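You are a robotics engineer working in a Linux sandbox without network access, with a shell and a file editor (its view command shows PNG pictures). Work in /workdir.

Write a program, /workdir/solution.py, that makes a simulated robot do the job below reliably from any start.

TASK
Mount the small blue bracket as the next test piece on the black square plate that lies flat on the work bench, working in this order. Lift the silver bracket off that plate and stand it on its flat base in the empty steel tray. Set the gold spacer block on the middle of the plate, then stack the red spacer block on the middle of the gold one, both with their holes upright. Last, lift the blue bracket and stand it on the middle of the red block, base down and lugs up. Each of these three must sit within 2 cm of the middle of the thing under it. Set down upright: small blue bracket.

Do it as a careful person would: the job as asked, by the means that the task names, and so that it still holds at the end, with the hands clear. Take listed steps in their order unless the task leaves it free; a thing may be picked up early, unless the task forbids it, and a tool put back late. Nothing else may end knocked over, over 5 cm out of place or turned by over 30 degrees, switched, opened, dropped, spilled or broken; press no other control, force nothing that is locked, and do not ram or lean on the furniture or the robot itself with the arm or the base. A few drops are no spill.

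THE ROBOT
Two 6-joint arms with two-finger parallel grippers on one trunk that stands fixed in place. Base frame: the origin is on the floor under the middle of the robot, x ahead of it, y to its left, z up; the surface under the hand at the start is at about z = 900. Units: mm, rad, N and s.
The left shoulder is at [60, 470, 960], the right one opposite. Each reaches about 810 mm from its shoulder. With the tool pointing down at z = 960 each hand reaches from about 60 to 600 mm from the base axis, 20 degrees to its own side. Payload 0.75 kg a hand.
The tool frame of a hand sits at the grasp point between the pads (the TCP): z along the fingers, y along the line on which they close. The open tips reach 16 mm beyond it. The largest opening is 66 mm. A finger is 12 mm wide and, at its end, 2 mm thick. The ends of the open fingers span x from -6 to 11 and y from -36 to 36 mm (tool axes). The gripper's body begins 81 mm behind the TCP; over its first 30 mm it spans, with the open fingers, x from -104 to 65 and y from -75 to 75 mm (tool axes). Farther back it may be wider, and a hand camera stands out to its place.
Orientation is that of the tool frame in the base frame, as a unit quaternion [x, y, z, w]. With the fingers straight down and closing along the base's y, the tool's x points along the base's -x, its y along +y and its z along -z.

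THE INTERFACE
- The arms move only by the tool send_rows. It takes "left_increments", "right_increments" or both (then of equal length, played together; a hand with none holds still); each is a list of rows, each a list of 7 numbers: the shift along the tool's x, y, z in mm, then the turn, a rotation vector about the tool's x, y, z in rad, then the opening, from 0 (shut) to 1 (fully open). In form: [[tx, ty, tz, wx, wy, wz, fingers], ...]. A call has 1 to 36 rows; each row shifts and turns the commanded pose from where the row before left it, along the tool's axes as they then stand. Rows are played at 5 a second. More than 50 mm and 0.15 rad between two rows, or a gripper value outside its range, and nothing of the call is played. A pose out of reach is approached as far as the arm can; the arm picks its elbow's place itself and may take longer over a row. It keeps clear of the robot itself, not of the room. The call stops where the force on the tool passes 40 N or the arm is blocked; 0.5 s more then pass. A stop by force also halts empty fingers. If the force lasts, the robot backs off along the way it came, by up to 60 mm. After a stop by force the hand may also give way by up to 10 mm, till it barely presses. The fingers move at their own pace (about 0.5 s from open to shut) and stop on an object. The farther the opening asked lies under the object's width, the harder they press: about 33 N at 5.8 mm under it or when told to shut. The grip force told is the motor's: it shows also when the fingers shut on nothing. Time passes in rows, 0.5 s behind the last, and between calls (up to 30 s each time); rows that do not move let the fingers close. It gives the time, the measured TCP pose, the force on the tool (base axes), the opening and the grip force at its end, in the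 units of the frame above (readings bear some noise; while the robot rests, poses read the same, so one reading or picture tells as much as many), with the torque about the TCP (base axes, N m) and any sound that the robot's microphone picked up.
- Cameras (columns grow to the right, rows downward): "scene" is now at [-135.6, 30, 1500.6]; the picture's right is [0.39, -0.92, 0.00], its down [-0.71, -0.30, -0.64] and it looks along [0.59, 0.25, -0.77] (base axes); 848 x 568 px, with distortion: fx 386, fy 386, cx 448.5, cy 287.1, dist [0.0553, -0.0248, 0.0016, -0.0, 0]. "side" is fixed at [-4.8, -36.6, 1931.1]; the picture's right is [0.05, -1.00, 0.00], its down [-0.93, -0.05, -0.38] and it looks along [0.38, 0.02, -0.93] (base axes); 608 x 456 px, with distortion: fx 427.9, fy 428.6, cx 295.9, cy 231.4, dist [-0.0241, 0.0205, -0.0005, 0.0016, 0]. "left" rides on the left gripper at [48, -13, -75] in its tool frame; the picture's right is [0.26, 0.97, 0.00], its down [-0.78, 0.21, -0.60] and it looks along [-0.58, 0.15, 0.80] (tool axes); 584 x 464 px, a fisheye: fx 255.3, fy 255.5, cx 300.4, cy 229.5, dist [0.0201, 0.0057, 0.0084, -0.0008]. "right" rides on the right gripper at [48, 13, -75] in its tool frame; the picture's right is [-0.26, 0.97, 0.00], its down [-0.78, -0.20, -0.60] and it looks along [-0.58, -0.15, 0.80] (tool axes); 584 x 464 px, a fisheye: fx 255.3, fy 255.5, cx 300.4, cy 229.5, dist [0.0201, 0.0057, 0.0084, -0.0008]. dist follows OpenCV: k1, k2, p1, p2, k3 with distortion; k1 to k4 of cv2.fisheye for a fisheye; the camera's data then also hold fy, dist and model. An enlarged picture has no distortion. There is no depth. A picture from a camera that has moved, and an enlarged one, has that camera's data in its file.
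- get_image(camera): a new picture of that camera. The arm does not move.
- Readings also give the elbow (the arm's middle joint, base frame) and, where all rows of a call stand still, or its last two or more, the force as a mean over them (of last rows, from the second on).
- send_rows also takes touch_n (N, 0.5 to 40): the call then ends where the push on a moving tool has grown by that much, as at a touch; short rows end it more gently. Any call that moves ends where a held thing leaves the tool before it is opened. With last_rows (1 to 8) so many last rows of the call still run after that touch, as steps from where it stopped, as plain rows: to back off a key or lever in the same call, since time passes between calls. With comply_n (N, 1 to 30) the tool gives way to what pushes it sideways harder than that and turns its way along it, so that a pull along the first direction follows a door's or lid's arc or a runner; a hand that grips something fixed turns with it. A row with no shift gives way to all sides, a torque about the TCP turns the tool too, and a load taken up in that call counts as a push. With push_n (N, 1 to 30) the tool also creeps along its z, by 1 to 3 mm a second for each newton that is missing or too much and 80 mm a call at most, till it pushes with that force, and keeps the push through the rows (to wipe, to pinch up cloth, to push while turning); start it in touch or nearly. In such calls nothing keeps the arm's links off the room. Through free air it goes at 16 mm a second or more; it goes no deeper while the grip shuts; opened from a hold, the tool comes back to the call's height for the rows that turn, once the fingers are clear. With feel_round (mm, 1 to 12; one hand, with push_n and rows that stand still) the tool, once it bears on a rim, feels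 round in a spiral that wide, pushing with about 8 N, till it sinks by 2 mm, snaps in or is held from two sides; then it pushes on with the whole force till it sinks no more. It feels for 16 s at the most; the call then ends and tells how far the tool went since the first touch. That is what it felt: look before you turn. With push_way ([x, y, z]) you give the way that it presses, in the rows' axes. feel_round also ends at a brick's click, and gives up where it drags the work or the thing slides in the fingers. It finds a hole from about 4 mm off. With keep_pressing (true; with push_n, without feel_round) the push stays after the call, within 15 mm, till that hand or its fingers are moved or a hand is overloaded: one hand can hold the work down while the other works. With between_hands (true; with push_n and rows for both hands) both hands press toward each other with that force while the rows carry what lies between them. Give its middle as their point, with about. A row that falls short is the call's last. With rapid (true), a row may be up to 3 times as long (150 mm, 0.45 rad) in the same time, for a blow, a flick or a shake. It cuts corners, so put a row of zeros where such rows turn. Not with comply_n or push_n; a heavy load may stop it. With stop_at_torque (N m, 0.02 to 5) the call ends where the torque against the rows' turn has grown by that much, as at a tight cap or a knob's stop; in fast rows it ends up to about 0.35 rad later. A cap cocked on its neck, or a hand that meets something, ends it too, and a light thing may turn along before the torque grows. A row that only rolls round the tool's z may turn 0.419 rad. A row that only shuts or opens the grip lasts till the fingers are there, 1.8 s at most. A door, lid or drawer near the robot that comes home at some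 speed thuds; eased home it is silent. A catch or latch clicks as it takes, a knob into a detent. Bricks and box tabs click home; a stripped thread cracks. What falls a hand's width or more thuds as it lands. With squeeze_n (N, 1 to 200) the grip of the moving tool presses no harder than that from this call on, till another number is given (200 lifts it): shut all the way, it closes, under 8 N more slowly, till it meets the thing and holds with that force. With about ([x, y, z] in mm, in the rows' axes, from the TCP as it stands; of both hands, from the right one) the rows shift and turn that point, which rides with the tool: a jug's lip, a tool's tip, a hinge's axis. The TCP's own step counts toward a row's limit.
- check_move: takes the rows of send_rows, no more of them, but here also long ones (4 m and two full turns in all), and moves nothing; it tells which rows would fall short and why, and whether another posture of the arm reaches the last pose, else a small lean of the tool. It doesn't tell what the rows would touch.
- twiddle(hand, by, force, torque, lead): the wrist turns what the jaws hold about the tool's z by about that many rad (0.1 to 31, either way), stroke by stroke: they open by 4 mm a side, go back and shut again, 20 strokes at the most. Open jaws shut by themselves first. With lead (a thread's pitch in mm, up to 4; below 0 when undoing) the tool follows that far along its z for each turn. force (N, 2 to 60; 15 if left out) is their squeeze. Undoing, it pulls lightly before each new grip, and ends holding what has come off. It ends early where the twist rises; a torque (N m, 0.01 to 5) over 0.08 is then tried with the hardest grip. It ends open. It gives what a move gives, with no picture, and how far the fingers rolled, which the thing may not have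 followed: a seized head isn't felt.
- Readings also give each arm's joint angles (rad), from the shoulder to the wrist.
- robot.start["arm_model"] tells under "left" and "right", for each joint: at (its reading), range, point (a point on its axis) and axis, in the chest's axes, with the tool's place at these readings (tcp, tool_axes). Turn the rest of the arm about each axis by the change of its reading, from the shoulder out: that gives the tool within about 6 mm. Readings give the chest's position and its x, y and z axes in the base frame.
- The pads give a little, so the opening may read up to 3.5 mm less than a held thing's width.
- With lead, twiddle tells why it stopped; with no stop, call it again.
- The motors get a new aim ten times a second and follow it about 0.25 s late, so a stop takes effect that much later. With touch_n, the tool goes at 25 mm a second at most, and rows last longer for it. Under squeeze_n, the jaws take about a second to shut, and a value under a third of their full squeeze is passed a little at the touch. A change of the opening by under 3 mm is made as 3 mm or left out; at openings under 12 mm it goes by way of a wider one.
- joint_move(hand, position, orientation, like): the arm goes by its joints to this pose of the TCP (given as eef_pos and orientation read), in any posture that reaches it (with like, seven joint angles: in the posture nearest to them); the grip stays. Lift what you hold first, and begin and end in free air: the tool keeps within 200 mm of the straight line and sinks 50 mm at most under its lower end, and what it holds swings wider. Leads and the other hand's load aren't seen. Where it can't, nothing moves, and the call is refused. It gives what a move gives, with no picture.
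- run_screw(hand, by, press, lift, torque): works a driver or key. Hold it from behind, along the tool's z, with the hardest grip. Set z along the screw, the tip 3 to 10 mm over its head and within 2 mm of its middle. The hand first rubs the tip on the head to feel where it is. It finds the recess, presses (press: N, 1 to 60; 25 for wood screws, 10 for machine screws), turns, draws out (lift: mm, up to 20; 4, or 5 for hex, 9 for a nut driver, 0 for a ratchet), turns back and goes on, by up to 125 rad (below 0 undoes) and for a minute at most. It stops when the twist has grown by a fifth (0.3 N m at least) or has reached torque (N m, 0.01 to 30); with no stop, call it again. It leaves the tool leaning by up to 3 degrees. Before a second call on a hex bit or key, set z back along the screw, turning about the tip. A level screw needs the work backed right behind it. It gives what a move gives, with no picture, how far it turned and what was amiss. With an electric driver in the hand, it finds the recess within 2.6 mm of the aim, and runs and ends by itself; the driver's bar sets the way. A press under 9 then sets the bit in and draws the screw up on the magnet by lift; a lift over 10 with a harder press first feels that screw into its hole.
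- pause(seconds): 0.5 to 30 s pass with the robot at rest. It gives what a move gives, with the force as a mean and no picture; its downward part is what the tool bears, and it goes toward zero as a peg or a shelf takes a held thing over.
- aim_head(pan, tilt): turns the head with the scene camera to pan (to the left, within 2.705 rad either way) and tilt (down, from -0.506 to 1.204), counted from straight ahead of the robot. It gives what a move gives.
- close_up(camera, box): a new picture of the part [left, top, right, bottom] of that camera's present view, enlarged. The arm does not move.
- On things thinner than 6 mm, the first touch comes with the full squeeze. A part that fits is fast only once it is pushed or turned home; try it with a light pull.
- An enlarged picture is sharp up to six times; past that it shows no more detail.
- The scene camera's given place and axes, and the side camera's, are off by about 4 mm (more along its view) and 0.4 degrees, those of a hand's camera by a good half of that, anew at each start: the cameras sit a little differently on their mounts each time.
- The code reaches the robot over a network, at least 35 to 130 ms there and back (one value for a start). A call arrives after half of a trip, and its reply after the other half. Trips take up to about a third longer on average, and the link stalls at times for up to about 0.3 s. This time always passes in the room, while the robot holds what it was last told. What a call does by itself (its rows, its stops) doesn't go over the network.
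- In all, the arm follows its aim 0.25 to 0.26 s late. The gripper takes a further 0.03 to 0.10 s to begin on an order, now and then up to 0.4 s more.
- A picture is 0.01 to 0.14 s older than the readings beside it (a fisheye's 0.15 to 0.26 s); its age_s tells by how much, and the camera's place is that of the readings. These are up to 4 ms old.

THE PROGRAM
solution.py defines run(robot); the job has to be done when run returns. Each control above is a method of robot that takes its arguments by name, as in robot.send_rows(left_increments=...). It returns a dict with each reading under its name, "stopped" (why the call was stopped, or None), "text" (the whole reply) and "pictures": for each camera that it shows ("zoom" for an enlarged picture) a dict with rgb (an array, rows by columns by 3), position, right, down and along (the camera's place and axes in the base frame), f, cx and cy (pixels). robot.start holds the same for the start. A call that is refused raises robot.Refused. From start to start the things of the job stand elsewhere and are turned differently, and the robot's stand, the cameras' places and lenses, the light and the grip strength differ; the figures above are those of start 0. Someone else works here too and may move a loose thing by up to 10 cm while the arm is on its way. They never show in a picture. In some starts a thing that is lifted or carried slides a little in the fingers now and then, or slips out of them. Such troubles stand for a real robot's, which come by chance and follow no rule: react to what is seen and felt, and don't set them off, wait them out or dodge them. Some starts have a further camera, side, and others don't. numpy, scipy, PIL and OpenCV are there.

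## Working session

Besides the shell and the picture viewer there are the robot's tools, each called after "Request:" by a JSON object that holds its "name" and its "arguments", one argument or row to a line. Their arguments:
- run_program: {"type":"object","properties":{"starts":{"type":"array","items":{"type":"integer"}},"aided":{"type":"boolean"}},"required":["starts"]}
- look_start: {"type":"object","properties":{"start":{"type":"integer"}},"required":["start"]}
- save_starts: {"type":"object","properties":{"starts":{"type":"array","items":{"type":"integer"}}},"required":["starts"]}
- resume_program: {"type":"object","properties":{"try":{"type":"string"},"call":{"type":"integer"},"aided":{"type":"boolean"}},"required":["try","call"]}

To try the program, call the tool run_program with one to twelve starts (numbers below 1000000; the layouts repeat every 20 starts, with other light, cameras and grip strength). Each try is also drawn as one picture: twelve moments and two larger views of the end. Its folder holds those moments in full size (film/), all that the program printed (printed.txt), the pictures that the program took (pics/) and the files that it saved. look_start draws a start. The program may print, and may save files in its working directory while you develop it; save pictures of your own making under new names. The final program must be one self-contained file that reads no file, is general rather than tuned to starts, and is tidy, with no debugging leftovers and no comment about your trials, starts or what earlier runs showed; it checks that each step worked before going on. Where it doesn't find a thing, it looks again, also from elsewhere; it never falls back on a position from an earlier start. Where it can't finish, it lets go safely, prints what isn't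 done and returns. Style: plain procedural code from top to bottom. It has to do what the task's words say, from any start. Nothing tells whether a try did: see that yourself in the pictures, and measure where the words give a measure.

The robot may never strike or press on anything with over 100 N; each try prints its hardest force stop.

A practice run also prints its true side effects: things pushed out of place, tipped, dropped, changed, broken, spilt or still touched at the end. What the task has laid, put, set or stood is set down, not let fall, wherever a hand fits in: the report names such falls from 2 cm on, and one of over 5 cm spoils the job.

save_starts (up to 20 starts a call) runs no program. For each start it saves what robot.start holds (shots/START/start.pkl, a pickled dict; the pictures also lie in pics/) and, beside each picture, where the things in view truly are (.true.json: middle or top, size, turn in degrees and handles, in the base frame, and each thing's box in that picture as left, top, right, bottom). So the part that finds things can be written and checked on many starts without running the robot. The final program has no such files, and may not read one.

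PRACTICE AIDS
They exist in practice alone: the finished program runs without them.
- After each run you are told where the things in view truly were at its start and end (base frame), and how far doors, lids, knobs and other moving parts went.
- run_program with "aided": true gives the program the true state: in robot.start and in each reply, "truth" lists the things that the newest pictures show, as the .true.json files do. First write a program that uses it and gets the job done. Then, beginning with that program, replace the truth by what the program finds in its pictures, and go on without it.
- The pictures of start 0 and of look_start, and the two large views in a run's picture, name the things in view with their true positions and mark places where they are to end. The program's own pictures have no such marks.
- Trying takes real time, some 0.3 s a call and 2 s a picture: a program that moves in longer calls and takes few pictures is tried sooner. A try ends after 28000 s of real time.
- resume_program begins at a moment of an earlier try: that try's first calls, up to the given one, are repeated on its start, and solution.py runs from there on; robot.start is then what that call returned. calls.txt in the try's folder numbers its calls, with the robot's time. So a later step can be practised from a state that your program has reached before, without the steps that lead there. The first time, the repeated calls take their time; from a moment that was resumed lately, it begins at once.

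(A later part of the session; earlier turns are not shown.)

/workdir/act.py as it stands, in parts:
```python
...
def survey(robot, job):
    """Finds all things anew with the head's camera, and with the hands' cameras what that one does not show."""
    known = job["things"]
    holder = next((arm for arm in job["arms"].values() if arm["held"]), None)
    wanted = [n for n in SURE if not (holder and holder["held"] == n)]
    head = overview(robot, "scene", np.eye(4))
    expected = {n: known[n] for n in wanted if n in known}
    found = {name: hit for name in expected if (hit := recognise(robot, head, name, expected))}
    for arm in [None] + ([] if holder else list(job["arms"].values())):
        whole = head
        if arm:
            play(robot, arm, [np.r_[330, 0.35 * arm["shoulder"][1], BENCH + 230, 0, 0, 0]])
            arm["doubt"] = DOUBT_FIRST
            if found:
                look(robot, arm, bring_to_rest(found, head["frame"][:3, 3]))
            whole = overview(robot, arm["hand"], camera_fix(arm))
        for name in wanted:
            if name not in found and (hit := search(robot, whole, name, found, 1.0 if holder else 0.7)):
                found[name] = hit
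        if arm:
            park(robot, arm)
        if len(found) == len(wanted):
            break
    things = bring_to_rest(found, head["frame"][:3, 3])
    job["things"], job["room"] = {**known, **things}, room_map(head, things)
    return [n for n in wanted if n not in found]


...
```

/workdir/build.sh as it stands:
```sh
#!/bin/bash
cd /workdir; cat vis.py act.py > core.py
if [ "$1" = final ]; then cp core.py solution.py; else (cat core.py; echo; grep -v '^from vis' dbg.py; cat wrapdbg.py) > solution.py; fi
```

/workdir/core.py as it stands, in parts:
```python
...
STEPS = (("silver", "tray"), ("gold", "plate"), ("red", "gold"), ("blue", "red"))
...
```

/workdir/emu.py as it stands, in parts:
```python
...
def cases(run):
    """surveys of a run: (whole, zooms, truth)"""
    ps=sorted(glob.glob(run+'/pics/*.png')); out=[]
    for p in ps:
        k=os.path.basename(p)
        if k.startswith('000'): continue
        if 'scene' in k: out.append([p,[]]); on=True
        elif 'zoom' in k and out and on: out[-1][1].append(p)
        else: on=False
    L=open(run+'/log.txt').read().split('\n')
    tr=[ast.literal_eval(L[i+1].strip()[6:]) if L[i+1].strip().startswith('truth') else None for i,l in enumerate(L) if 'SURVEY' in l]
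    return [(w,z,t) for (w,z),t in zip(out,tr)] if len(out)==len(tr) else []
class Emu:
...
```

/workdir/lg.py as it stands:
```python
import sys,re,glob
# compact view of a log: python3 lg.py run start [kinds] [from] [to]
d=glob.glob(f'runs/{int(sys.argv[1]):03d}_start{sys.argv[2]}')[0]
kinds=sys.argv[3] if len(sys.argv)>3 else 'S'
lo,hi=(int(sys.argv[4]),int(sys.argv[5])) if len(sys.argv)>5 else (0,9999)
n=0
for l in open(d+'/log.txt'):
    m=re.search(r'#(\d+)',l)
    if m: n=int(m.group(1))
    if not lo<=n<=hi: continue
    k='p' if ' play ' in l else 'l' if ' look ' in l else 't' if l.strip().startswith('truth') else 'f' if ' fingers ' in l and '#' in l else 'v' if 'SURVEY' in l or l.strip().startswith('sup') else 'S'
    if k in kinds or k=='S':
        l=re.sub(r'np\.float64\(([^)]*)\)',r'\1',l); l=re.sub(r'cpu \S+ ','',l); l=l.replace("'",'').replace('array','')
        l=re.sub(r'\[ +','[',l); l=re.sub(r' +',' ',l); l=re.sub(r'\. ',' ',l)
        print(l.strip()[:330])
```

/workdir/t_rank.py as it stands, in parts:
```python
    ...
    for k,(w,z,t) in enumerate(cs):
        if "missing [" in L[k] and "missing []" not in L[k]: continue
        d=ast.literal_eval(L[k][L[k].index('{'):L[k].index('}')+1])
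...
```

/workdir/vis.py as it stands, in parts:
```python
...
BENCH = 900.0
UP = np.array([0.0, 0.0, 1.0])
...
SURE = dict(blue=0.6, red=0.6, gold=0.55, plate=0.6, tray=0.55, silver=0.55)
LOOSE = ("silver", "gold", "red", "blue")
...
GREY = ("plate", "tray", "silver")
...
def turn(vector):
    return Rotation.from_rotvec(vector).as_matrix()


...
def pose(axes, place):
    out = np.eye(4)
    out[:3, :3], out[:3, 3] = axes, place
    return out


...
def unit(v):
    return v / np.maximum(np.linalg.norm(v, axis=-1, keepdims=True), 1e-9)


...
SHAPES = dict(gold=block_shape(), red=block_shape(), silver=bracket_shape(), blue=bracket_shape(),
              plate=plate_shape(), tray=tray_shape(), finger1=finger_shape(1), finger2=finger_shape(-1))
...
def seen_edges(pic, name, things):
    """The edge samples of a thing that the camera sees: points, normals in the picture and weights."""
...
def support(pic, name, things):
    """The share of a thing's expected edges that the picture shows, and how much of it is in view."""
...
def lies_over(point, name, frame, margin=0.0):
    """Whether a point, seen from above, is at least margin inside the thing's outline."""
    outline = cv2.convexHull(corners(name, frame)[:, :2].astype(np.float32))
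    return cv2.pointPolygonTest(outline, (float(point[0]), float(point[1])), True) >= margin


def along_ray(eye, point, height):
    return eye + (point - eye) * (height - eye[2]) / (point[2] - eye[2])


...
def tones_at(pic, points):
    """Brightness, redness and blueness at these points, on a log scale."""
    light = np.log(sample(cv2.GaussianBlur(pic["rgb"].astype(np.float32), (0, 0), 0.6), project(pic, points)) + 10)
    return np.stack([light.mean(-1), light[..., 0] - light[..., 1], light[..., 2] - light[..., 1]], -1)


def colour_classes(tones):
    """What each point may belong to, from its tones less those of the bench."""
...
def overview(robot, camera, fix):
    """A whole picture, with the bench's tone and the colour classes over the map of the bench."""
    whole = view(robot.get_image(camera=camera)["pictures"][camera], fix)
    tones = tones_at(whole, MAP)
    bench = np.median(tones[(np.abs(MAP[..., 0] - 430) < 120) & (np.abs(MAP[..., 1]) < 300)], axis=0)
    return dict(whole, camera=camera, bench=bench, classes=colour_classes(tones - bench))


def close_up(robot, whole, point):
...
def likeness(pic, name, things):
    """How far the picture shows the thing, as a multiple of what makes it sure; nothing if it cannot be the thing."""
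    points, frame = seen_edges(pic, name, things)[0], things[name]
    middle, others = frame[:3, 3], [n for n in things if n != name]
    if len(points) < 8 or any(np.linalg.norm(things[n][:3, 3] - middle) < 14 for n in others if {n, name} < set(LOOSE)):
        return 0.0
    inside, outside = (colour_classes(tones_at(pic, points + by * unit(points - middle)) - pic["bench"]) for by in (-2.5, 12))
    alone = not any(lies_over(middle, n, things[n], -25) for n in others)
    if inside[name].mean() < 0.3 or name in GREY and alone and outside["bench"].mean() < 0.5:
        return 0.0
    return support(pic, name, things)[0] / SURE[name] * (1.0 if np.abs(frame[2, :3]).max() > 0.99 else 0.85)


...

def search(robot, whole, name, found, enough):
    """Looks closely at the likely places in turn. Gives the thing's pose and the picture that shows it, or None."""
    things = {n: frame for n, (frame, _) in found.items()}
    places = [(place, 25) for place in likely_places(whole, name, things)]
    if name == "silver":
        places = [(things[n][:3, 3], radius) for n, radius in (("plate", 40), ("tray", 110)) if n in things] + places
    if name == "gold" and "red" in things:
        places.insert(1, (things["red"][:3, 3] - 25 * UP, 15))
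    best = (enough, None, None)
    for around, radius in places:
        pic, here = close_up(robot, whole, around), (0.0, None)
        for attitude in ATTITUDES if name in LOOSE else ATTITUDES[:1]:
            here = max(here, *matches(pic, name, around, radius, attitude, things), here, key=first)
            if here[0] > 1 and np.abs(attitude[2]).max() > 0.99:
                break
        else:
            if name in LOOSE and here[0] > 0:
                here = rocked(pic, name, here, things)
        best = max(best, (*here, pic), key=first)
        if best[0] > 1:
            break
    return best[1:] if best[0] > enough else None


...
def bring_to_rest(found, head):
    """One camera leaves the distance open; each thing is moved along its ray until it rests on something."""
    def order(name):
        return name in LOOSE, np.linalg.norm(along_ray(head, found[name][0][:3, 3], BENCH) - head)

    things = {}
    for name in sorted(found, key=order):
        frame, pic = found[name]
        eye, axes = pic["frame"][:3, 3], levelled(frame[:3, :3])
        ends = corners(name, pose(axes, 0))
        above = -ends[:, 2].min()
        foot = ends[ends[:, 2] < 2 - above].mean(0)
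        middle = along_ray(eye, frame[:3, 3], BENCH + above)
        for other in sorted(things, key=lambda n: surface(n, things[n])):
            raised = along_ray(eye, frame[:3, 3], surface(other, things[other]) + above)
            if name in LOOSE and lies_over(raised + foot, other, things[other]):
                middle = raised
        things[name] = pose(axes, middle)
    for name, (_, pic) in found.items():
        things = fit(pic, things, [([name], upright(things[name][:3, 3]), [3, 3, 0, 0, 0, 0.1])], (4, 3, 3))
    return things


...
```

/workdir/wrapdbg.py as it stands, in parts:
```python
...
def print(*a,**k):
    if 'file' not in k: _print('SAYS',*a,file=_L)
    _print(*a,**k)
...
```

```bash
cd /workdir; cat /tmp/bash_jobs.1000/86d42500793b/stdout | cut -c1-230; echo; cat o0.txt o1.txt | grep ' ok ' | grep -v '{}' | sort | cut -c1-100 | head -50
```

```text
226
006_start0 3 5s 7 {} BAD ['red [26.  8.  1.] tilt 0 lk 1.43', 'gold [-311. -830.   -5.] tilt 0 lk 1.13']
006_start0 4 6s 7 {'red': 0.9} BAD ['blue [ 62.  18. -55.] tilt 0 lk 1.29', 'gold [-312. -829.   -5.] tilt 0 lk 1.13']
007_start3 4 5s 7 {'silver': 1.1} BAD ['red [-43.   5.  44.] tilt 0 lk 1.39', 'gold [-41.   4.  19.] tilt 0 lk 1.25', 'silver [ 39. 228.   5.] tilt 15 lk 1.10']
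007_start4 1 4s 6 {'silver': 1.03} BAD ['silver [-51. 226.   1.] tilt 0 lk 1.03']
007_start5 5 6s 7 {} BAD ['blue [ 14.  -3. -25.] tilt 0 lk 1.27', 'red [14.  0.  1.] tilt 0 lk 1.21', 'gold [10. -3.  1.] tilt 0 lk 1.32', 'plate [-12.   4.   1.] tilt 0 lk 1.57', 'tray [-11.   0.   0.] tilt 0 lk 1.49', 'silver [-
008_start7 4 10s 13 {'blue': 0.96, 'red': 0.92, 'silver': 0.78} BAD ['tray missing', 'blue [ 43.  -1. -44.] tilt -2 lk 0.96', 'silver [ 46. 221.   1.] tilt 0 lk 0.78']
008_start9 0 2s 6 {} BAD ['gold [-205.  560.    1.] tilt 0 lk 1.15']
008_start9 1 2s 6 {'blue': 1.05, 'silver': 1.05} BAD ['gold [-205.  558.    1.] tilt 0 lk 1.16', 'silver [ 37. 338.   1.] tilt 0 lk 1.05']
008_start9 2 2s 6 {'blue': 1.05, 'silver': 1.1} BAD ['silver [ 37. 339.   1.] tilt 0 lk 1.10']
008_start9 3 3s 6 {'blue': 1.04, 'silver': 1.07} BAD ['red [-12.  -0.  14.] tilt 0 lk 1.30', 'gold [-265.  697.   -4.] tilt 0 lk 1.16', 'silver [ 31. 323.   1.] tilt 0 lk 1.07']
008_start9 4 5s 7 {'red': 1.06} BAD ['blue [ 12.   1. -10.] tilt 0 lk 1.25', 'red [20. -6.  8.] tilt 90 lk 1.06', 'gold [-267.  700.   -4.] tilt 0 lk 1.16']
010_start15 3 19s 11 {'silver': 0.92} BAD ['silver [  4.   0. -31.] tilt 84 lk 0.92']
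010_start15 6 3s 6 {'silver': 1.02} BAD ['silver [ 38. 277.   1.] tilt 7 lk 1.02']
010_start7 4 5s 7 {} BAD ['gold [20. -6.  1.] tilt 0 lk 1.40']
011_start16 5 3s 6 {'gold': 1.04, 'silver': 1.01} BAD ['red [29. -5.  1.] tilt 0 lk 1.40', 'gold [-24.  18.   1.] tilt 0 lk 1.04', 'silver [-12. 246.  26.] tilt 0 lk 1.01']
011_start16 6 2s 6 {'silver': 1.05} BAD ['silver [ 11. 232.  21.] tilt 90 lk 1.05']
011_start18 4 5s 7 {} BAD ['red [24.  1.  1.] tilt 0 lk 1.35', 'gold [21.  1.  1.] tilt 0 lk 1.48']
012_start20 3 3s 6 {} BAD ['red [-40. -11.  39.] tilt 0 lk 1.41', 'silver [  8. 185.  26.] tilt 0 lk 1.16']
012_start21 6 3s 6 {} BAD ['silver [121. 228.  -4.] tilt 90 lk 1.31']
012_start24 3 6s 7 {'gold': 1.04} BAD ['red [26. -0.  1.] tilt 0 lk 1.36', 'gold [-26.  17.   1.] tilt 0 lk 1.04']
012_start24 4 5s 7 {'red': 1.01, 'gold': 0.88} BAD ['blue [-11.  -1.  44.] tilt 0 lk 1.23', 'red [-3. -1. 16.] tilt 0 lk 1.01', 'gold [ 3. 15.  8.] tilt 23 lk 0.88', 'plate [39. -2.  1.] tilt 0 lk 1.51', 'tray [36.  1.  0.] tilt 0
012_start25 5 6s 7 {} BAD ['gold [22. -7.  1.] tilt 0 lk 1.35']
012_start27 10 9s 10 {'red': 0.78, 'gold': 0.93} BAD ['blue missing', 'red [27. -6.  1.] tilt 0 lk 0.78', 'gold [15. -9.  8.] tilt 90 lk 0.93']
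012_start27 8 7s 9 {'blue': 0.79, 'gold': 0.7, 'silver': 1.09} BAD ['red missing', 'blue [ 45.  -9. -48.] tilt -1 lk 0.79', 'gold [-35. -11.   7.] tilt 19 lk 0.70', 'silver [ 45. 235.  -4.] tilt 0 lk 1.09']
012_start29 4 5s 7 {'gold': 1.08} BAD ['gold [22. -1.  1.] tilt 0 lk 1.08']
013_start9 0 2s 6 {'blue': 1.08} BAD ['gold [-186.  573.    1.] tilt 0 lk 1.15']
013_start9 1 2s 6 {} BAD ['gold [-138.  515.   -7.] tilt -90 lk 1.15']
013_start9 2 2s 6 {'blue': 1.08} BAD ['gold [-138.  515.   -7.] tilt -90 lk 1.15']
013_start9 3 2s 6 {'blue': 1.08, 'silver': 1.05} BAD ['gold [-152.  502.   -7.] tilt -90 lk 1.16', 'silver [ 36. 339.   1.] tilt 0 lk 1.05']
013_start9 6 2s 6 {'silver': 1.06} BAD ['red [24. -2.  1.] tilt 0 lk 1.34', 'gold [-246.  711.   -4.] tilt 0 lk 1.15', 'silver [ 28. 292.   1.] tilt 0 lk 1.06']
013_start9 7 2s 6 {} BAD ['blue [ 16.  -1. -25.] tilt 0 lk 1.26', 'red [12. -1.  1.] tilt 0 lk 1.25', 'gold [-258.  713.   -4.] tilt 0 lk 1.15', 'plate [-12.   1.   1.] tilt 0 lk 1.61', 'tray [-13.  -2.   0.] tilt 0 lk 1.48', 'sil
014_start9 0 2s 6 {'blue': 1.06} BAD ['gold [-205.  559.    1.] tilt 0 lk 1.16']
014_start9 1 3s 6 {'blue': 1.08, 'silver': 1.05} BAD ['gold [-204.  558.    1.] tilt 0 lk 1.16', 'silver [-39. 348. -11.] tilt -22 lk 1.05']
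014_start9 2 15s 7 {'blue': 1.09} BAD ['gold [-204.  559.    1.] tilt 0 lk 1.16']
015_start4 4 8s 15 {} BAD ['blue missing', 'gold missing', 'plate missing', 'tray missing', 'silver missing']
015_start4 6 6s 7 {'red': 0.83} BAD ['red [ 25.  14. -31.] tilt -1 lk 0.83']
015_start9 0 2s 6 {'blue': 1.08} BAD ['gold [-186.  573.    1.] tilt 0 lk 1.15']
015_start9 1 13s 7 {} BAD ['gold [-186.  572.    1.] tilt 0 lk 1.15']
015_start9 2 13s 7 {} BAD ['gold [-186.  573.    1.] tilt 0 lk 1.15']
015_start9 3 6s 7 {} BAD ['gold [-199.  561.    1.] tilt 0 lk 1.16']
015_start9 4 6s 7 {} BAD ['gold [-201.  559.    1.] tilt 0 lk 1.15']
015_start9 5 5s 7 {} BAD ['gold [-186.  573.    1.] tilt 0 lk 1.15']
015_start9 6 5s 7 {} BAD ['gold [-199.  561.    1.] tilt 0 lk 1.16']
015_start9 7 5s 7 {} BAD ['gold [-199.  561.    1.] tilt 0 lk 1.16']
015_start9 8 5s 7 {} BAD ['gold [-186.  573.    1.] tilt 0 lk 1.15']

007_start4 4 5s 7 {'gold': 1.08} ok []
007_start5 2 5s 7 {'blue': 1.01} ok []
007_start5 3 5s 7 {'gold': 1.09} ok []
008_start8 3 5s 7 {'gold': 1.08} ok []
008_start8 4 5s 7 {'gold': 1.08} ok []
009_start12 4 5s 7 {'red': 1.0} ok []
009_start13 0 2s 6 {'tray': 1.05} ok []
009_start13 1 5s 7 {'tray': 1.01} ok []
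009_start13 2 5s 7 {'tray': 1.01} ok []
009_start13 3 5s 7 {'tray': 1.02} ok []
009_start13 4 5s 7 {'tray': 1.01} ok []
009_start13 5 4s 7 {'tray': 1.04} ok []
010_start14 0 2s 6 {'tray': 1.1} ok []
012_start27 4 4s 7 {'gold': 1.1} ok []
012_start27 5 5s 7 {'gold': 1.07} ok []
012_start27 9 5s 7 {'gold': 1.03} ok []
014_start4 2 14s 7 {'blue': 1.1} ok []
015_start2 2 15s 7 {'blue': 1.09} ok []
015_start2 6 14s 7 {'blue': 1.08} ok []
```

```bash
cd /workdir; cat > t_amt.py <<'E'
import sys,time,collections,pickle
from emu import *
exec(open('vis.py').read()+open('act.py').read())
np.set_printoptions(precision=0,suppress=True,linewidth=200)
for run_,k in [('006_start0',3),('007_start3',4),('007_start4',1),('008_start9',3),('010_start7',4),('011_start16',5),('011_start18',4),('012_start20',3),('012_start21',6),('012_start24',4),('012_start29',4),('007_start4',4),('008_start8',4),('009_start12',4),('009_start13',4)]:
    w,z,t=cases('runs/'+run_)[k]
    L=[l for l in open('runs/'+run_+'/log.txt') if 'SURVEY' in l]
    d=ast.literal_eval(L[k][L[k].index('{'):L[k].index('}')+1]); tr={n:pose(turn(np.radians(v[1])*UP),v[0]) for n,v in d.items()}
    r=Emu(w,z); head=overview(r,'scene',np.eye(4)); found={}; out=[]; eye=head['frame'][:3,3]
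    for n in SURE:
        h=search(r,head,n,found,0.7)
        if h:
            th={**{m:f for m,(f,_) in found.items()},n:h[0]}; s,a=support(h[1],n,th); found[n]=h
            e=np.linalg.norm(along_ray(eye,h[0][:3,3],tr[n][2,3])-tr[n][:3,3])
            out.append(f"{n[:2]} {s:.2f}/{a:.0f}{'' if e<5 else ' X'}")
    print(run_,k,' | '.join(out))
E
python3 t_amt.py
```

```text
006_start0 3 bl 0.74/177 | re 0.86/95 | go 0.62/13 X | pl 0.97/75 | tr 0.86/85 | si 0.72/192Traceback (most recent call last):
  File "/workdir/t_amt.py", line 14, in <module>
    e=np.linalg.norm(along_ray(eye,h[0][:3,3],tr[n][2,3])-tr[n][:3,3])
                                              ~~^^^
KeyError: 'gold'
```

```bash
cd /workdir; sed -i "s/\[('006_start0',3),/[/; s/            e=np.linalg.norm(along_ray(eye,h\[0\]\[:3,3\],tr\[n\]\[2,3\])-tr\[n\]\[:3,3\])/            e=np.linalg.norm(along_ray(eye,h[0][:3,3],tr[n][2,3])-tr[n][:3,3]) if n in tr else 99/; s/{'' if e<5 else ' X'}/{'' if e<5 else ' X'} z{h[0][2,3]-tr.get(n,h[0])[2,3]:.0f}/" t_amt.py; python3 t_amt.py
```

```text
007_start3 4 bl 0.88/140 z1 | re 0.83/94 z27 | go 0.69/63 X z0 | pl 0.95/77 z2 | tr 0.77/98 z-2 | si 0.71/35 X z-2
007_start4 1 bl 0.74/180 z6 | re 0.83/80 z4 | go 0.80/95 z4 | pl 0.96/91 z5 | tr 0.76/83 z3 | si 0.56/90 X z-5
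008_start9 3 bl 0.63/140 z1 | re 0.78/95 z3 | go 0.64/13 X z23 | pl 0.96/77 z6 | tr 0.82/95 z1 | si 0.59/43 X z-2
010_start7 4 bl 0.75/196 z-6 | re 0.72/51 z-2 | go 0.77/30 X z-3 | pl 0.96/74 z-6 | tr 0.73/95 z-5 | si 0.70/187 z-5
011_start16 5 bl 0.75/184 z1 | re 0.84/95 z1 | go 0.57/69 X z2 | pl 0.94/59 z-2 | tr 0.76/104 z-4 | si 0.55/31 X z-2
011_start18 4 bl 0.73/182 z-2 | re 0.81/96 z-3 | go 0.82/32 X z-3 | pl 0.97/76 z-3 | tr 0.76/97 z-7 | si 0.64/197 z-7
012_start20 3 bl 0.74/178 z0 | re 0.84/95 z-1 | go 0.79/53 z-2 | pl 0.97/79 z-2 | tr 0.85/85 z-2 | si 0.64/13 X z-5
012_start21 6 bl 0.77/194 z0 | re 0.79/48 z0 | go 0.75/63 z-2 | pl 0.95/74 z-6 | tr 0.85/75 z-1 | si 0.72/24 X z-6
012_start24 4 bl 0.74/190 z-5 | re 0.61/77 X z-29 | go 0.57/66 X z0 | pl 0.91/70 z-2 | tr 0.69/82 z-7 | si 0.64/34 X z-7
012_start29 4 bl 0.73/154 z-3 | re 0.82/95 z-1 | go 0.59/25 X z-3 | pl 0.95/77 z0 | tr 0.76/95 z-4 | si 0.63/188 z-4
007_start4 4 bl 0.76/190 z5 | re 0.73/49 z-1 | go 0.60/59 z-0 | pl 0.94/73 z5 | tr 0.75/83 z3 | si 0.64/190 z2
008_start8 4 bl 0.74/192 z-2 | re 0.79/94 z-3 | go 0.59/64 z-5 | pl 0.96/75 z-3 | tr 0.69/88 z-1 | si 0.67/193 z-6
009_start12 4 bl 0.77/191 z-3 | re 0.60/54 z-2 | go 0.73/60 z-3 | pl 0.93/75 z-2 | tr 0.74/104 z-6 | si 0.72/194 z-4
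009_start13 4 bl 0.86/146 z-2 | re 0.77/94 z-4 | go 0.69/63 z-3 | pl 0.87/87 z-3 | tr 0.55/79 z-0 | si 0.66/181 z-5
```

```bash
cd /workdir; python3 - <<'E'
s=open('vis.py').read()
s=s.replace('''    return support(pic, name, things)[0] / SURE[name] * (1.0 if np.abs(frame[2, :3]).max() > 0.99 else 0.85)
''','''    share, amount = support(pic, name, things)
    in_view = min(amount / (0.24 * len(SHAPES[name]["edges"])), 1)
    return share / SURE[name] * in_view * (1.0 if np.abs(frame[2, :3]).max() > 0.99 else 0.85)
''')
s=s.replace('''    if name == "gold" and "red" in things:
        places.insert(1, (things["red"][:3, 3] - 25 * UP, 15))
''','''    for upper, lower in STEPS[2:]:
        if lower == name and upper in things and things[upper][2, 3] > BENCH + 30:
            places.insert(0, (things[upper][:3, 3] - (SHAPES[upper]["size"] + SHAPES[name]["size"]) * UP / 2, 12.5))
''')
open('vis.py','w').write(s)
E
python3 -c "
exec(open('vis.py').read()); print({n:len(s['edges']) for n,s in SHAPES.items()})"; python3 t_amt.py
```

```text
{'gold': 188, 'red': 188, 'silver': 498, 'blue': 498, 'plate': 188, 'tray': 236, 'finger1': 0, 'finger2': 0}
007_start3 4 bl 0.88/140 z1 | re 0.83/94 z27 | go 0.69/63 X z0 | pl 0.95/77 z2 | tr 0.77/98 z-2 | si 0.67/188 z0
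007_start4 1 bl 0.74/180 z6 | re 0.83/80 z4 | go 0.80/95 z4 | pl 0.96/91 z5 | tr 0.76/83 z3 | si 0.63/190 z2
008_start9 3 bl 0.63/140 z1 | re 0.78/95 z3 | go 0.70/65 z-2 | pl 0.96/77 z6 | tr 0.82/95 z1 | si 0.63/189 z0
010_start7 4 bl 0.75/196 z-6 | re 0.75/48 z-3 | go 0.69/63 z-2 | pl 0.96/74 z-6 | tr 0.73/95 z-5 | si 0.70/187 z-5
011_start16 5 bl 0.75/184 z1 | re 0.84/95 z1 | go 0.65/65 z-2 | pl 0.94/77 z5 | tr 0.76/104 z-4 | si 0.66/193 z-2
011_start18 4 bl 0.73/182 z-2 | re 0.81/96 z-3 | go 0.82/55 z-3 | pl 0.97/76 z-3 | tr 0.76/97 z-7 | si 0.64/197 z-7
012_start20 3 bl 0.74/178 z0 | re 0.84/95 z-1 | go 0.76/53 z-2 | pl 0.97/79 z-2 | tr 0.85/85 z-2 | si 0.72/194 z-2
012_start21 6 bl 0.77/194 z0 | re 0.79/48 z-0 | go 0.75/63 z-2 | pl 0.95/74 z-6 | tr 0.85/75 z-1 | si 0.68/195 z-1
012_start24 4 bl 0.74/190 z-5 | re 0.77/56 z-3 | go 0.73/60 z-4 | pl 0.94/73 z-2 | tr 0.69/82 z-7 | si 0.68/188 z-6
012_start29 4 bl 0.73/154 z-3 | re 0.82/95 z-1 | go 0.67/64 z-4 | pl 0.95/77 z0 | tr 0.76/95 z-4 | si 0.63/188 z-4
007_start4 4 bl 0.76/190 z5 | re 0.73/49 z-1 | go 0.61/59 z-1 | pl 0.94/73 z5 | tr 0.75/83 z3 | si 0.64/190 z2
008_start8 4 bl 0.74/192 z-2 | re 0.79/94 z-3 | go 0.59/64 z-5 | pl 0.96/75 z-3 | tr 0.69/88 z-1 | si 0.67/193 z-6
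009_start12 4 bl 0.77/191 z-3 | re 0.75/53 z-3 | go 0.74/61 z-3 | pl 0.95/74 z-2 | tr 0.74/104 z-6 | si 0.72/194 z-4
009_start13 4 bl 0.86/146 z-2 | re 0.77/94 z-4 | go 0.67/63 z-4 | pl 0.87/87 z-3 | tr 0.55/79 z-0 | si 0.66/181 z-5
```

```bash
cd /workdir; cat > t_out.py <<'E'
import sys,time,collections
from emu import *
exec(open('vis.py').read()+open('act.py').read())
res=collections.defaultdict(list)
for run_ in sorted(glob.glob('runs/0*')):
    if not os.path.exists(run_+'/log.txt') or run_[5:8] in('014','015'): continue
    try: cs=cases(run_)
    except Exception as e: continue
    L=[l for l in open(run_+'/log.txt') if 'SURVEY' in l]
    for k,(w,z,t) in enumerate(cs[:2]):
        if "missing [" in L[k] and "missing []" not in L[k]: continue
        d=ast.literal_eval(L[k][L[k].index('{'):L[k].index('}')+1])
        th={n:pose(turn(np.radians(v[1])*UP),v[0]) for n,v in d.items()}
        r=Emu(w,z); head=overview(r,'scene',np.eye(4))
        for n in GREY:
            if n not in th or n=='silver' and any(lies_over(th[n][:3,3],o,th[o]) for o in('plate','tray') if o in th): continue
            pic=close_up(r,head,th[n][:3,3]); p=seen_edges(pic,n,{n:th[n]})[0]
            res[n].append((round(float(colour_classes(tones_at(pic,p+12*unit(p-th[n][:3,3]))-pic['bench'])['bench'].mean()),2),run_[5:],k))
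for n,v in res.items(): print(n,len(v),sorted(v)[:6],np.median([x[0] for x in v]))
E
python3 t_out.py
```

```text
plate 71 [(0.95, '012_start27', 1), (0.97, '007_start2', 0), (0.97, '007_start4', 0), (0.97, '009_start11', 0), (0.97, '009_start12', 0), (0.97, '010_start14', 0)] 1.0
tray 71 [(0.54, '007_start3', 0), (0.54, '007_start3', 1), (0.54, '013_start3', 0), (0.55, '013_start3', 1), (0.56, '012_start23', 0), (0.56, '012_start23', 1)] 0.75
silver 5 [(0.62, '010_start14', 1), (0.63, '008_start6', 1), (0.64, '007_start6', 1), (0.65, '012_start26', 1), (0.7, '011_start18', 1)] 0.64
```

```bash
cd /workdir; sed -i 's/outside\["bench"\].mean() < 0.5/outside["bench"].mean() < 0.4/' vis.py; python3 - <<'E'
s=open('act.py').read()
s=s.replace('''    expected = {n: known[n] for n in wanted if n in known}
''','''    afresh = job["setbacks"] in (2, 4) and not holder
    expected = {n: known[n] for n in wanted if n in known and not afresh}
    enough = 1.0 if holder else 0.85 - 0.03 * job["setbacks"]
''')
s=s.replace("found, 1.0 if holder else 0.7)","found, enough)")
open('act.py','w').write(s)
E
sed -i 's/found,0.7)/found,0.85)/' t_all.py; (python3 t_all.py 0 > o0.txt 2>&1 & python3 t_all.py 1 > o1.txt 2>&1; wait); cat o0.txt o1.txt | grep -c ' ok ';  cat o0.txt o1.txt | grep -v ' ok ' | sort | cut -c1-230
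```

```text
Still running in the background as job /tmp/bash_jobs.1000/b1edd50a48d3 (pid 4488).
```

```bash
cd /workdir; cat /tmp/bash_jobs.1000/b1edd50a48d3/stdout; cat o0.txt o1.txt | grep ' ok ' | grep -E ": (0\.|1\.0[0-3])" | sort | cut -c1-100 | head -30
```

```text
265
008_start7 4 12s 14 {'blue': 0.96, 'red': 0.92} BAD ['tray missing', 'silver missing', 'blue [ 44.  -1. -44.] tilt -2 lk 0.96']
010_start15 3 18s 11 {} BAD ['silver missing']
012_start27 10 7s 8 {} BAD ['blue missing', 'red missing', 'gold missing', 'plate missing']
012_start27 8 9s 11 {} BAD ['blue missing', 'red missing', 'gold missing', 'plate missing']
015_start4 4 10s 14 {} BAD ['blue missing', 'gold missing', 'plate missing', 'tray missing', 'silver missing']
015_start4 6 7s 7 {} BAD ['red missing']
007_start5 2 6s 7 {'blue': 1.01} ok []
009_start13 1 5s 7 {'tray': 1.01} ok []
009_start13 2 5s 7 {'tray': 1.01} ok []
009_start13 3 5s 7 {'tray': 1.02} ok []
009_start13 4 6s 7 {'tray': 1.01} ok []
013_start9 1 3s 7 {'silver': 1.01} ok []
013_start9 2 3s 7 {'blue': 1.08, 'silver': 1.02} ok []
015_start4 10 7s 8 {'gold': 1.01} ok []
015_start4 11 7s 8 {'gold': 1.01} ok []
015_start4 12 7s 8 {'gold': 1.02} ok []
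015_start4 8 6s 7 {'gold': 1.01} ok []
015_start4 9 7s 8 {'gold': 1.02} ok []
```

```bash
cd /workdir; python3 - <<'E'
from emu import *
ims=[cv2.resize(cv2.imread(cases('runs/'+r)[k][0]),(530,355)) for r,k in(('008_start7',4),('010_start15',3),('012_start27',10),('012_start27',8),('015_start4',4),('015_start4',6))]
cv2.imwrite('o.jpg',np.vstack([np.hstack(ims[:3]),np.hstack(ims[3:])]))
E
./build.sh; cat harness.py >> solution.py; echo "MESS=[(_rim,'silver','tray',0,10,0),(_rim,'blue','plate',0,-4,1)]" >> solution.py
```

```text
(no output)
```

View /workdir/o.jpg

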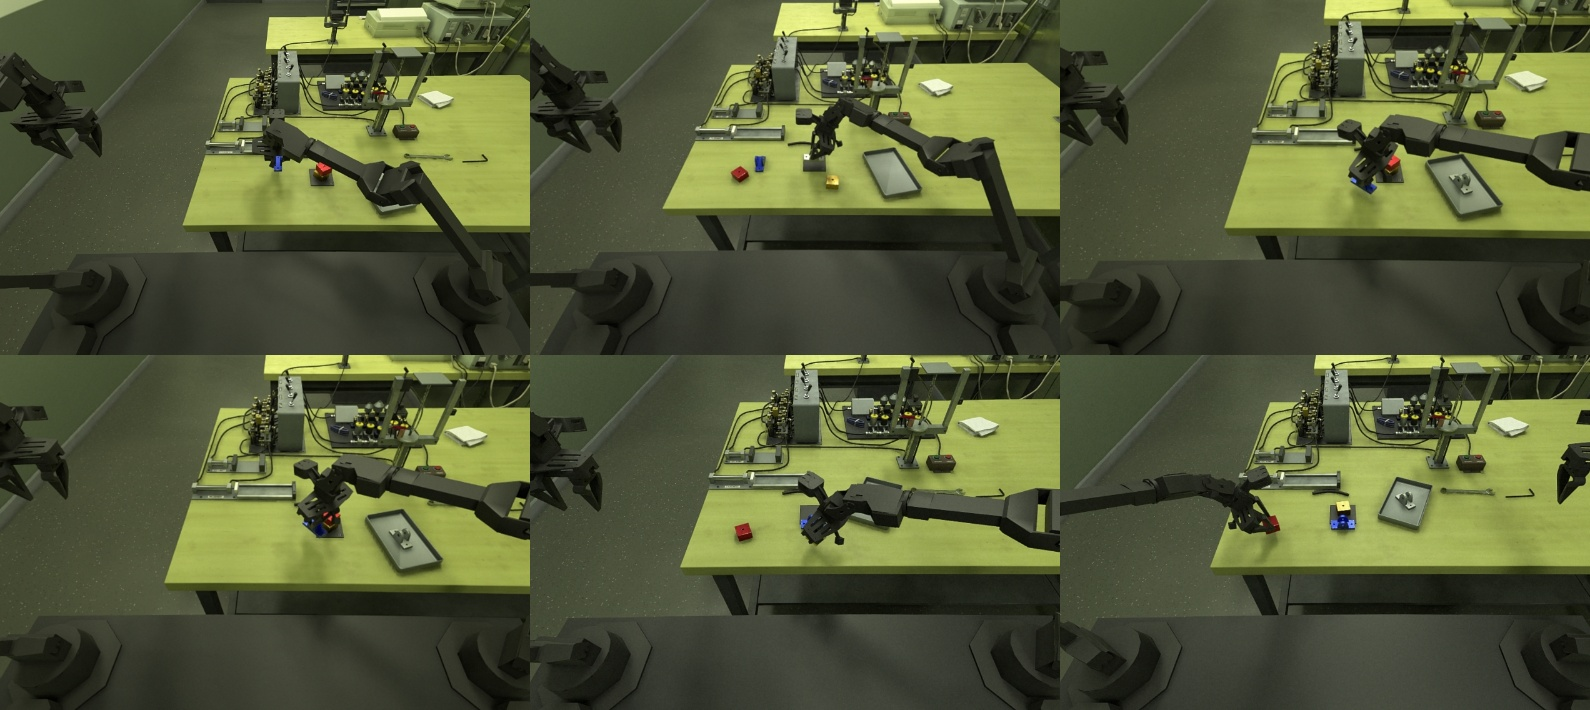

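Request:
{"name": "run_program", "arguments": {
  "starts": [4,9,2],
  "aided": true
}}

```text
start 4: the program ran to its end; ended at 240 s after 210 calls; force stops 0; side effects: none; picture: runs/016_start4/film.png
truly, at the start (base frame, mm): plain bracket middle [470.0, -9.0, 924.0], turned -90.0 degrees; parts tray top [517.0, -209.0, 903.0], turned -24.0 degrees; spacer block middle [339.0, -9.0, 912.0], turned 49.0 degrees; black test plate middle [470.0, -9.0, 902.0], turned -90.0 degrees; spacer block middle [390.0, 189.0, 912.0], turned -158.0 degrees; small blue bracket middle [467.0, 135.0, 919.0], turned 0.0 degrees; steel parts tray middle [517.0, -209.0, 911.0], turned -24.0 degrees; hose offcut middle [565.0, 31.0, 905.0], turned -90.0 degrees; pusher middle [625.0, 213.0, 921.0], slid to 0.0 (shut 0.0, open 112.0)
truly, at the end (base frame, mm): plain bracket middle [504.0, -203.0, 923.0], turned -151.0 degrees; parts tray top [517.0, -209.0, 903.0], turned -24.0 degrees; spacer block middle [474.0, -8.0, 917.0], turned 10.0 degrees; black test plate middle [470.0, -9.0, 902.0], turned -90.0 degrees; spacer block middle [390.0, 189.0, 912.0], turned -158.0 degrees; small blue bracket middle [418.0, -10.0, 922.0], turned -90.0 degrees; spanner middle [572.0, -419.0, 904.0], turned -93.0 degrees; hex key middle [562.0, -579.0, 902.0], turned -87.0 degrees; steel parts tray middle [517.0, -209.0, 911.0], turned -24.0 degrees
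truly, parts that move: pusher slides from 0 (shut) to 112 (open) mm: 0 at the start, 0 to 0 on the way, 0 at the end; clamp jaw slides from 0 (shut) to 58 (open) mm: 0 at the start, 0 to 0 on the way, 0 at the end; lift platen slides from 0 (shut) to 100 (open) mm: 100 at the start, 100 to 100 on the way, 100 at the end; air start button slides from 0 (shut) to 3 (open) mm: -0 at the start, -0 to -0 on the way, -0 at the end; air vent button slides from 0 (shut) to 3 (open) mm: -0 at the start, -0 to -0 on the way, -0 at the end; lift lever turns from -25 (shut) to 25 (open) degrees: 25 at the start, 25 to 25 on the way, 25 at the end
Setback: the gold block is not where it was seen.
Setback: the gold block is not where it was seen.
Setback: the gold block is not where it was seen.
Setback: the gold block is not where it was seen.
Setback: the gold block is not where it was seen.
Setback: the gold block is not where it was seen.
Not done: the gold block was not seen standing on the black plate.
Not done: the red block was not seen standing on the gold block.
Not done: the blue bracket was not seen standing on the red block.

start 9: the program ran to its end; ended at 269 s after 257 calls; force stops 0; side effects: none; picture: runs/016_start9/film.png
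truly, at the start (base frame, mm): plain bracket middle [420.0, -47.0, 924.0], turned -90.0 degrees; parts tray top [381.0, -362.0, 903.0], turned -6.0 degrees; spacer block middle [296.0, 5.0, 912.0], turned 69.0 degrees; black test plate middle [420.0, -47.0, 902.0], turned -90.0 degrees; spacer block middle [359.0, 92.0, 912.0], turned -119.0 degrees; small blue bracket middle [444.0, 113.0, 919.0], turned 0.0 degrees; steel parts tray middle [381.0, -362.0, 911.0], turned -6.0 degrees; hose offcut middle [515.0, -7.0, 905.0], turned -90.0 degrees; pusher middle [575.0, 263.0, 921.0], slid to 0.0 (shut 0.0, open 112.0); lift platen middle [685.0, -309.0, 1181.0], slid to 100.0 (shut 0.0, open 100.0); spanner middle [522.0, -457.0, 904.0], turned -93.0 degrees; air start button middle [666.0, -398.0, 938.0], slid to -0.0 (shut 0.0, open 3.0)
truly, at the end (base frame, mm): plain bracket middle [377.0, -361.0, 923.0], turned -160.0 degrees; parts tray top [381.0, -362.0, 903.0], turned -6.0 degrees; spacer block middle [422.0, -45.0, 917.0], turned 49.0 degrees; black test plate middle [421.0, -46.0, 902.0], turned -90.0 degrees; spacer block middle [422.0, -44.0, 942.0], turned -128.0 degrees; small blue bracket middle [423.0, -45.0, 974.0], turned -130.0 degrees; steel parts tray middle [381.0, -362.0, 911.0], turned -6.0 degrees; spanner middle [522.0, -457.0, 904.0], turned -93.0 degrees; hex key middle [512.0, -617.0, 902.0], turned -87.0 degrees; pusher middle [575.0, 263.0, 921.0], slid to 0.0 (shut 0.0, open 112.0); air vent button middle [666.0, -438.0, 938.0], slid to -0.0 (shut 0.0, open 3.0); lift platen middle [685.0, -309.0, 1181.0], slid to 100.0 (shut 0.0, open 100.0); air start button middle [666.0, -398.0, 938.0], slid to -0.0 (shut 0.0, open 3.0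)
truly, parts that move: pusher slides from 0 (shut) to 112 (open) mm: 0 at the start, 0 to 0 on the way, 0 at the end; lift platen slides from 0 (shut) to 100 (open) mm: 100 at the start, 100 to 100 on the way, 100 at the end; air start button slides from 0 (shut) to 3 (open) mm: -0 at the start, -0 to -0 on the way, -0 at the end; air vent button slides from 0 (shut) to 3 (open) mm: -0 at the start, -0 to -0 on the way, -0 at the end; clamp jaw slides from 0 (shut) to 58 (open) mm: 0 at the start, 0 to 0 on the way, 0 at the end
Setback: the right arm stopped in row 11 (right hand): the held thing left the tool.
Setback: the right arm stopped in row 4 (right hand): the held thing left the tool.
Done: the silver bracket stands in the tray, and the blue one on the stack.

start 2: the program ran to its end; ended at 231 s after 226 calls; force stops 0; side effects: none; picture: runs/016_start2/film.png
truly, at the start (base frame, mm): plain bracket middle [470.0, -59.0, 924.0], turned -90.0 degrees; parts tray top [474.0, -257.0, 903.0], turned -169.0 degrees; spacer block middle [321.0, -187.0, 912.0], turned 38.0 degrees; black test plate middle [470.0, -59.0, 902.0], turned -90.0 degrees; spacer block middle [415.0, 165.0, 912.0], turned -147.0 degrees; small blue bracket middle [493.0, 44.0, 919.0], turned 0.0 degrees; steel parts tray middle [474.0, -257.0, 911.0], turned -169.0 degrees; hose offcut middle [565.0, -19.0, 905.0], turned -90.0 degrees; pusher middle [625.0, 313.0, 921.0], slid to 0.0 (shut 0.0, open 112.0)
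truly, at the end (base frame, mm): plain bracket middle [472.0, -256.0, 923.0], turned -149.0 degrees; parts tray top [474.0, -257.0, 903.0], turned -169.0 degrees; spacer block middle [472.0, -58.0, 917.0], turned 40.0 degrees; black test plate middle [471.0, -58.0, 902.0], turned -90.0 degrees; spacer block middle [472.0, -60.0, 942.0], turned -140.0 degrees; small blue bracket middle [473.0, -62.0, 974.0], turned -50.0 degrees; steel parts tray middle [474.0, -257.0, 911.0], turned -169.0 degrees; spanner middle [572.0, -469.0, 904.0], turned -93.0 degrees; hex key middle [562.0, -629.0, 902.0], turned -87.0 degrees; pusher middle [625.0, 313.0, 921.0], slid to 0.0 (shut 0.0, open 112.0)
truly, parts that move: pusher slides from 0 (shut) to 112 (open) mm: 0 at the start, 0 to 0 on the way, 0 at the end; lift platen slides from 0 (shut) to 100 (open) mm: 100 at the start, 100 to 100 on the way, 100 at the end; air start button slides from 0 (shut) to 3 (open) mm: -0 at the start, -0 to -0 on the way, -0 at the end; air vent button slides from 0 (shut) to 3 (open) mm: -0 at the start, -0 to -0 on the way, -0 at the end; clamp jaw slides from 0 (shut) to 58 (open) mm: 0 at the start, 0 to 0 on the way, 0 at the end
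Done: the silver bracket stands in the tray, and the blue one on the stack.
```

```bash
cd /workdir; python3 lg.py 16 4 Svl 100 175 | cut -c1-300; ls runs/016_start4/*survey.jpg | tr '\n' ' '
```

```text
#105 t117 SURVEY {plate: ([485, -8, 902], 90, 0), tray: ([532, -209, 911], 156, 0), gold: ([350, -8, 912], 49, 0), red: ([400, 194, 913], 24, 0), blue: ([432, -7, 922], -89, 14), silver: ([522, -205, 923], -150, 0)} missing []
PLAN gold->plate {hand: right, width: 40.0, opening: 66.0, cost: 9.9, under: plate, spot: ([485.4, -7.8, 905 ]), heading: 0.2} pick [348.9 -8.7 926.4 49.1 30 0 ]
#107 look gold -> {go: 0.86/74} err [6.3 -1.3 7.4] [-0.2 -2.7 -0.1] mount -0.6 {pl: 0.84/28, tr: 0.80/39, re: 0.81/44, bl: 0.68/178, si: 0.54/167}
#109 look gold -> {go: 0.84/72} err [5.8 0.1 6.4] [-0.1 -2.5 -0.2] mount -0.6 {pl: 0.70/12, tr: 0.69/27, re: 0.78/54, bl: 0.68/118, si: 0.52/79}
#111 look gold -> {go: 0.81/70} err [6.9 -1.1 7.2] [-0.2 -2.7 -0 ] mount -0.6 {tr: 0.65/21, re: 0.82/34, bl: 0.70/104, si: 0.54/44}
#113 look gold -> {go: 0.76/67, bl: 0.66/92} err [7.2 -1.1 6.5] [-0 -2.7 0 ] mount -0.6 {tr: 0.62/13, re: 0.83/30, si: 0.61/24}
#115 look gold -> {go: 0.74/63, bl: 0.62/78} err [7.8 -1.1 5.9] [0 -2.6 0.1] mount -0.6 {tr: 0.56/8, re: 0.84/32}
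#119 look plate -> {pl: 0.85/34, bl: 0.71/45} err [12.6 -0.8 4.7] [-0.7 -2.8 0.5] mount -1.3 {tr: 0.49/35, go: 0.80/63, si: 0.57/173} grip [7.4 0 9.6] up 29.7 0.1 bottom 966.5
#121 look plate -> {pl: 0.86/22, bl: 0.73/72} err [12.8 -0.7 5.5] [-0.7 -2.7 0.4] mount -1.3 {tr: 0.38/20, go: 0.75/63, si: 0.54/154} grip [7.6 0 10.5] up 29.3 0.1 bottom 921.8
#123 look plate -> {pl: 0.85/20, bl: 0.72/66} err [12.8 -0.4 5.6] [-0.7 -2.8 0.5] mount -1.4 {tr: 0.34/17, go: 0.72/53, si: 0.57/131} grip [7.2 0 10.2] up 29.2 0.1 bottom 913.2
sup {blue: 0.67, red: 0.73, gold: 0.41, plate: 0.62, tray: 0.62, silver: 0.6} dz {blue: 0, red: 0, gold: -39, plate: 0, tray: 0, silver: 0}
#138 t150 SURVEY {plate: ([486, -8, 902], 90, 0), tray: ([532, -209, 911], 156, 0), gold: ([446, -5, 957], 9, 0), red: ([400, 194, 912], 24, 0), blue: ([430, -8, 922], -90, 14), silver: ([522, -205, 923], -150, 0)} missing []
PLAN gold->plate {hand: right, width: 40.0, opening: 66.0, cost: 11.9, under: plate, spot: ([485.6, -7.7, 905 ]), heading: 0.0} pick [443.6 -5 970.7 9.5 40 -0 ]
#140 look gold -> {pl: 0.69/33, go: 0.20/73, bl: 0.68/163} err [8.7 1.6 7.9] [-0.1 -2.8 1.2] mount -1.4 {tr: 0.84/60, re: 0.80/62, si: 0.62/183}
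SAYS Setback: the gold block is not where it was seen.
sup {blue: 0.66, red: 0.72, gold: 0.52, plate: 0.62, tray: 0.63, silver: 0.6} dz {blue: 0, red: 0, gold: 0, plate: 0, tray: 0, silver: 0}
#151 t164 SURVEY {plate: ([486, -8, 903], 90, 0), tray: ([532, -209, 911], 156, 0), gold: ([446, -5, 957], 6, 0), red: ([400, 194, 912], 24, 0), blue: ([430, -8, 922], -90, 14), silver: ([522, -205, 923], -150, 0)} missing []
PLAN gold->plate {hand: right, width: 40.0, opening: 66.0, cost: 12.4, under: plate, spot: ([485.6, -7.7, 905 ]), heading: 0.0} pick [443.2 -5.4 970.7 6.1 40 -0 ]
#153 look gold -> {pl: 0.59/35, go: 0.05/72, bl: 0.66/151} err [9.2 1.9 7 ] [-0.1 -2.7 1.3] mount -1.4 {tr: 0.80/59, re: 0.87/31, si: 0.64/185}
SAYS Setback: the gold block is not where it was seen.
sup {blue: 0.74, red: 0.74, gold: 0.46, plate: 0.63, tray: 0.58, silver: 0.62} dz {blue: 6, red: 5, gold: -17, plate: 5, tray: 2, silver: 2}
#165 t178 SURVEY {plate: ([486, -8, 903], 90, 0), tray: ([534, -211, 911], 156, 0), gold: ([446, -5, 956], 6, 0), red: ([400, 194, 913], 24, 0), blue: ([431, -8, 922], -89, 13), silver: ([522, -205, 923], 29, 0)} missing []
PLAN gold->plate {hand: right, width: 40.0, opening: 66.0, cost: 12.2, under: plate, spot: ([485.6, -7.7, 905 ]), heading: 0.0} pick [443.9 -5.7 970.2 7 40 -0 ]
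#167 look gold -> {pl: 0.65/36, go: 0.12/73, bl: 0.67/149} err [10.7 0.7 9 ] [0.4 -2 1.2] mount -1.4 {tr: 0.82/60, re: 0.84/29, si: 0.63/185}
SAYS Setback: the gold block is not where it was seen.
sup {blue: 0.74, red: 0.72, gold: 0.52, plate: 0.62, tray: 0.6, silver: 0.61} dz {blue: 0, red: 0, gold: 0, plate: 0, tray: 0, silver: 0}
runs/016_start4/d010_survey.jpg runs/016_start4/d041_survey.jpg runs/016_start4/d071_survey.jpg runs/016_start4/d105_survey.jpg runs/016_start4/d138_survey.jpg runs/016_start4/d151_survey.jpg runs/016_start4/d165_survey.jpg runs/016_start4/d178_survey.jpg runs/016_start4/d192_survey.jpg runs/016_start4/d203_survey.jpg 
```

```bash
cd /workdir; python3 - <<'E'
s=open('vis.py').read()
s=s.replace('''            if name in LOOSE and lies_over(raised + foot, other, things[other]):
''','''            merely_behind = raised[2] > frame[2, 3] + 13 and not lies_over(middle, other, things[other], -15)
            if name in LOOSE and lies_over(raised + foot, other, things[other]) and not merely_behind:
''')
open('vis.py','w').write(s)
E
./build.sh; cat harness.py >> solution.py; echo "MESS=[(_rim,'silver','tray',0,10,0),(_rim,'blue','plate',0,-4,1)]" >> solution.py
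```

```text
(no output)
```

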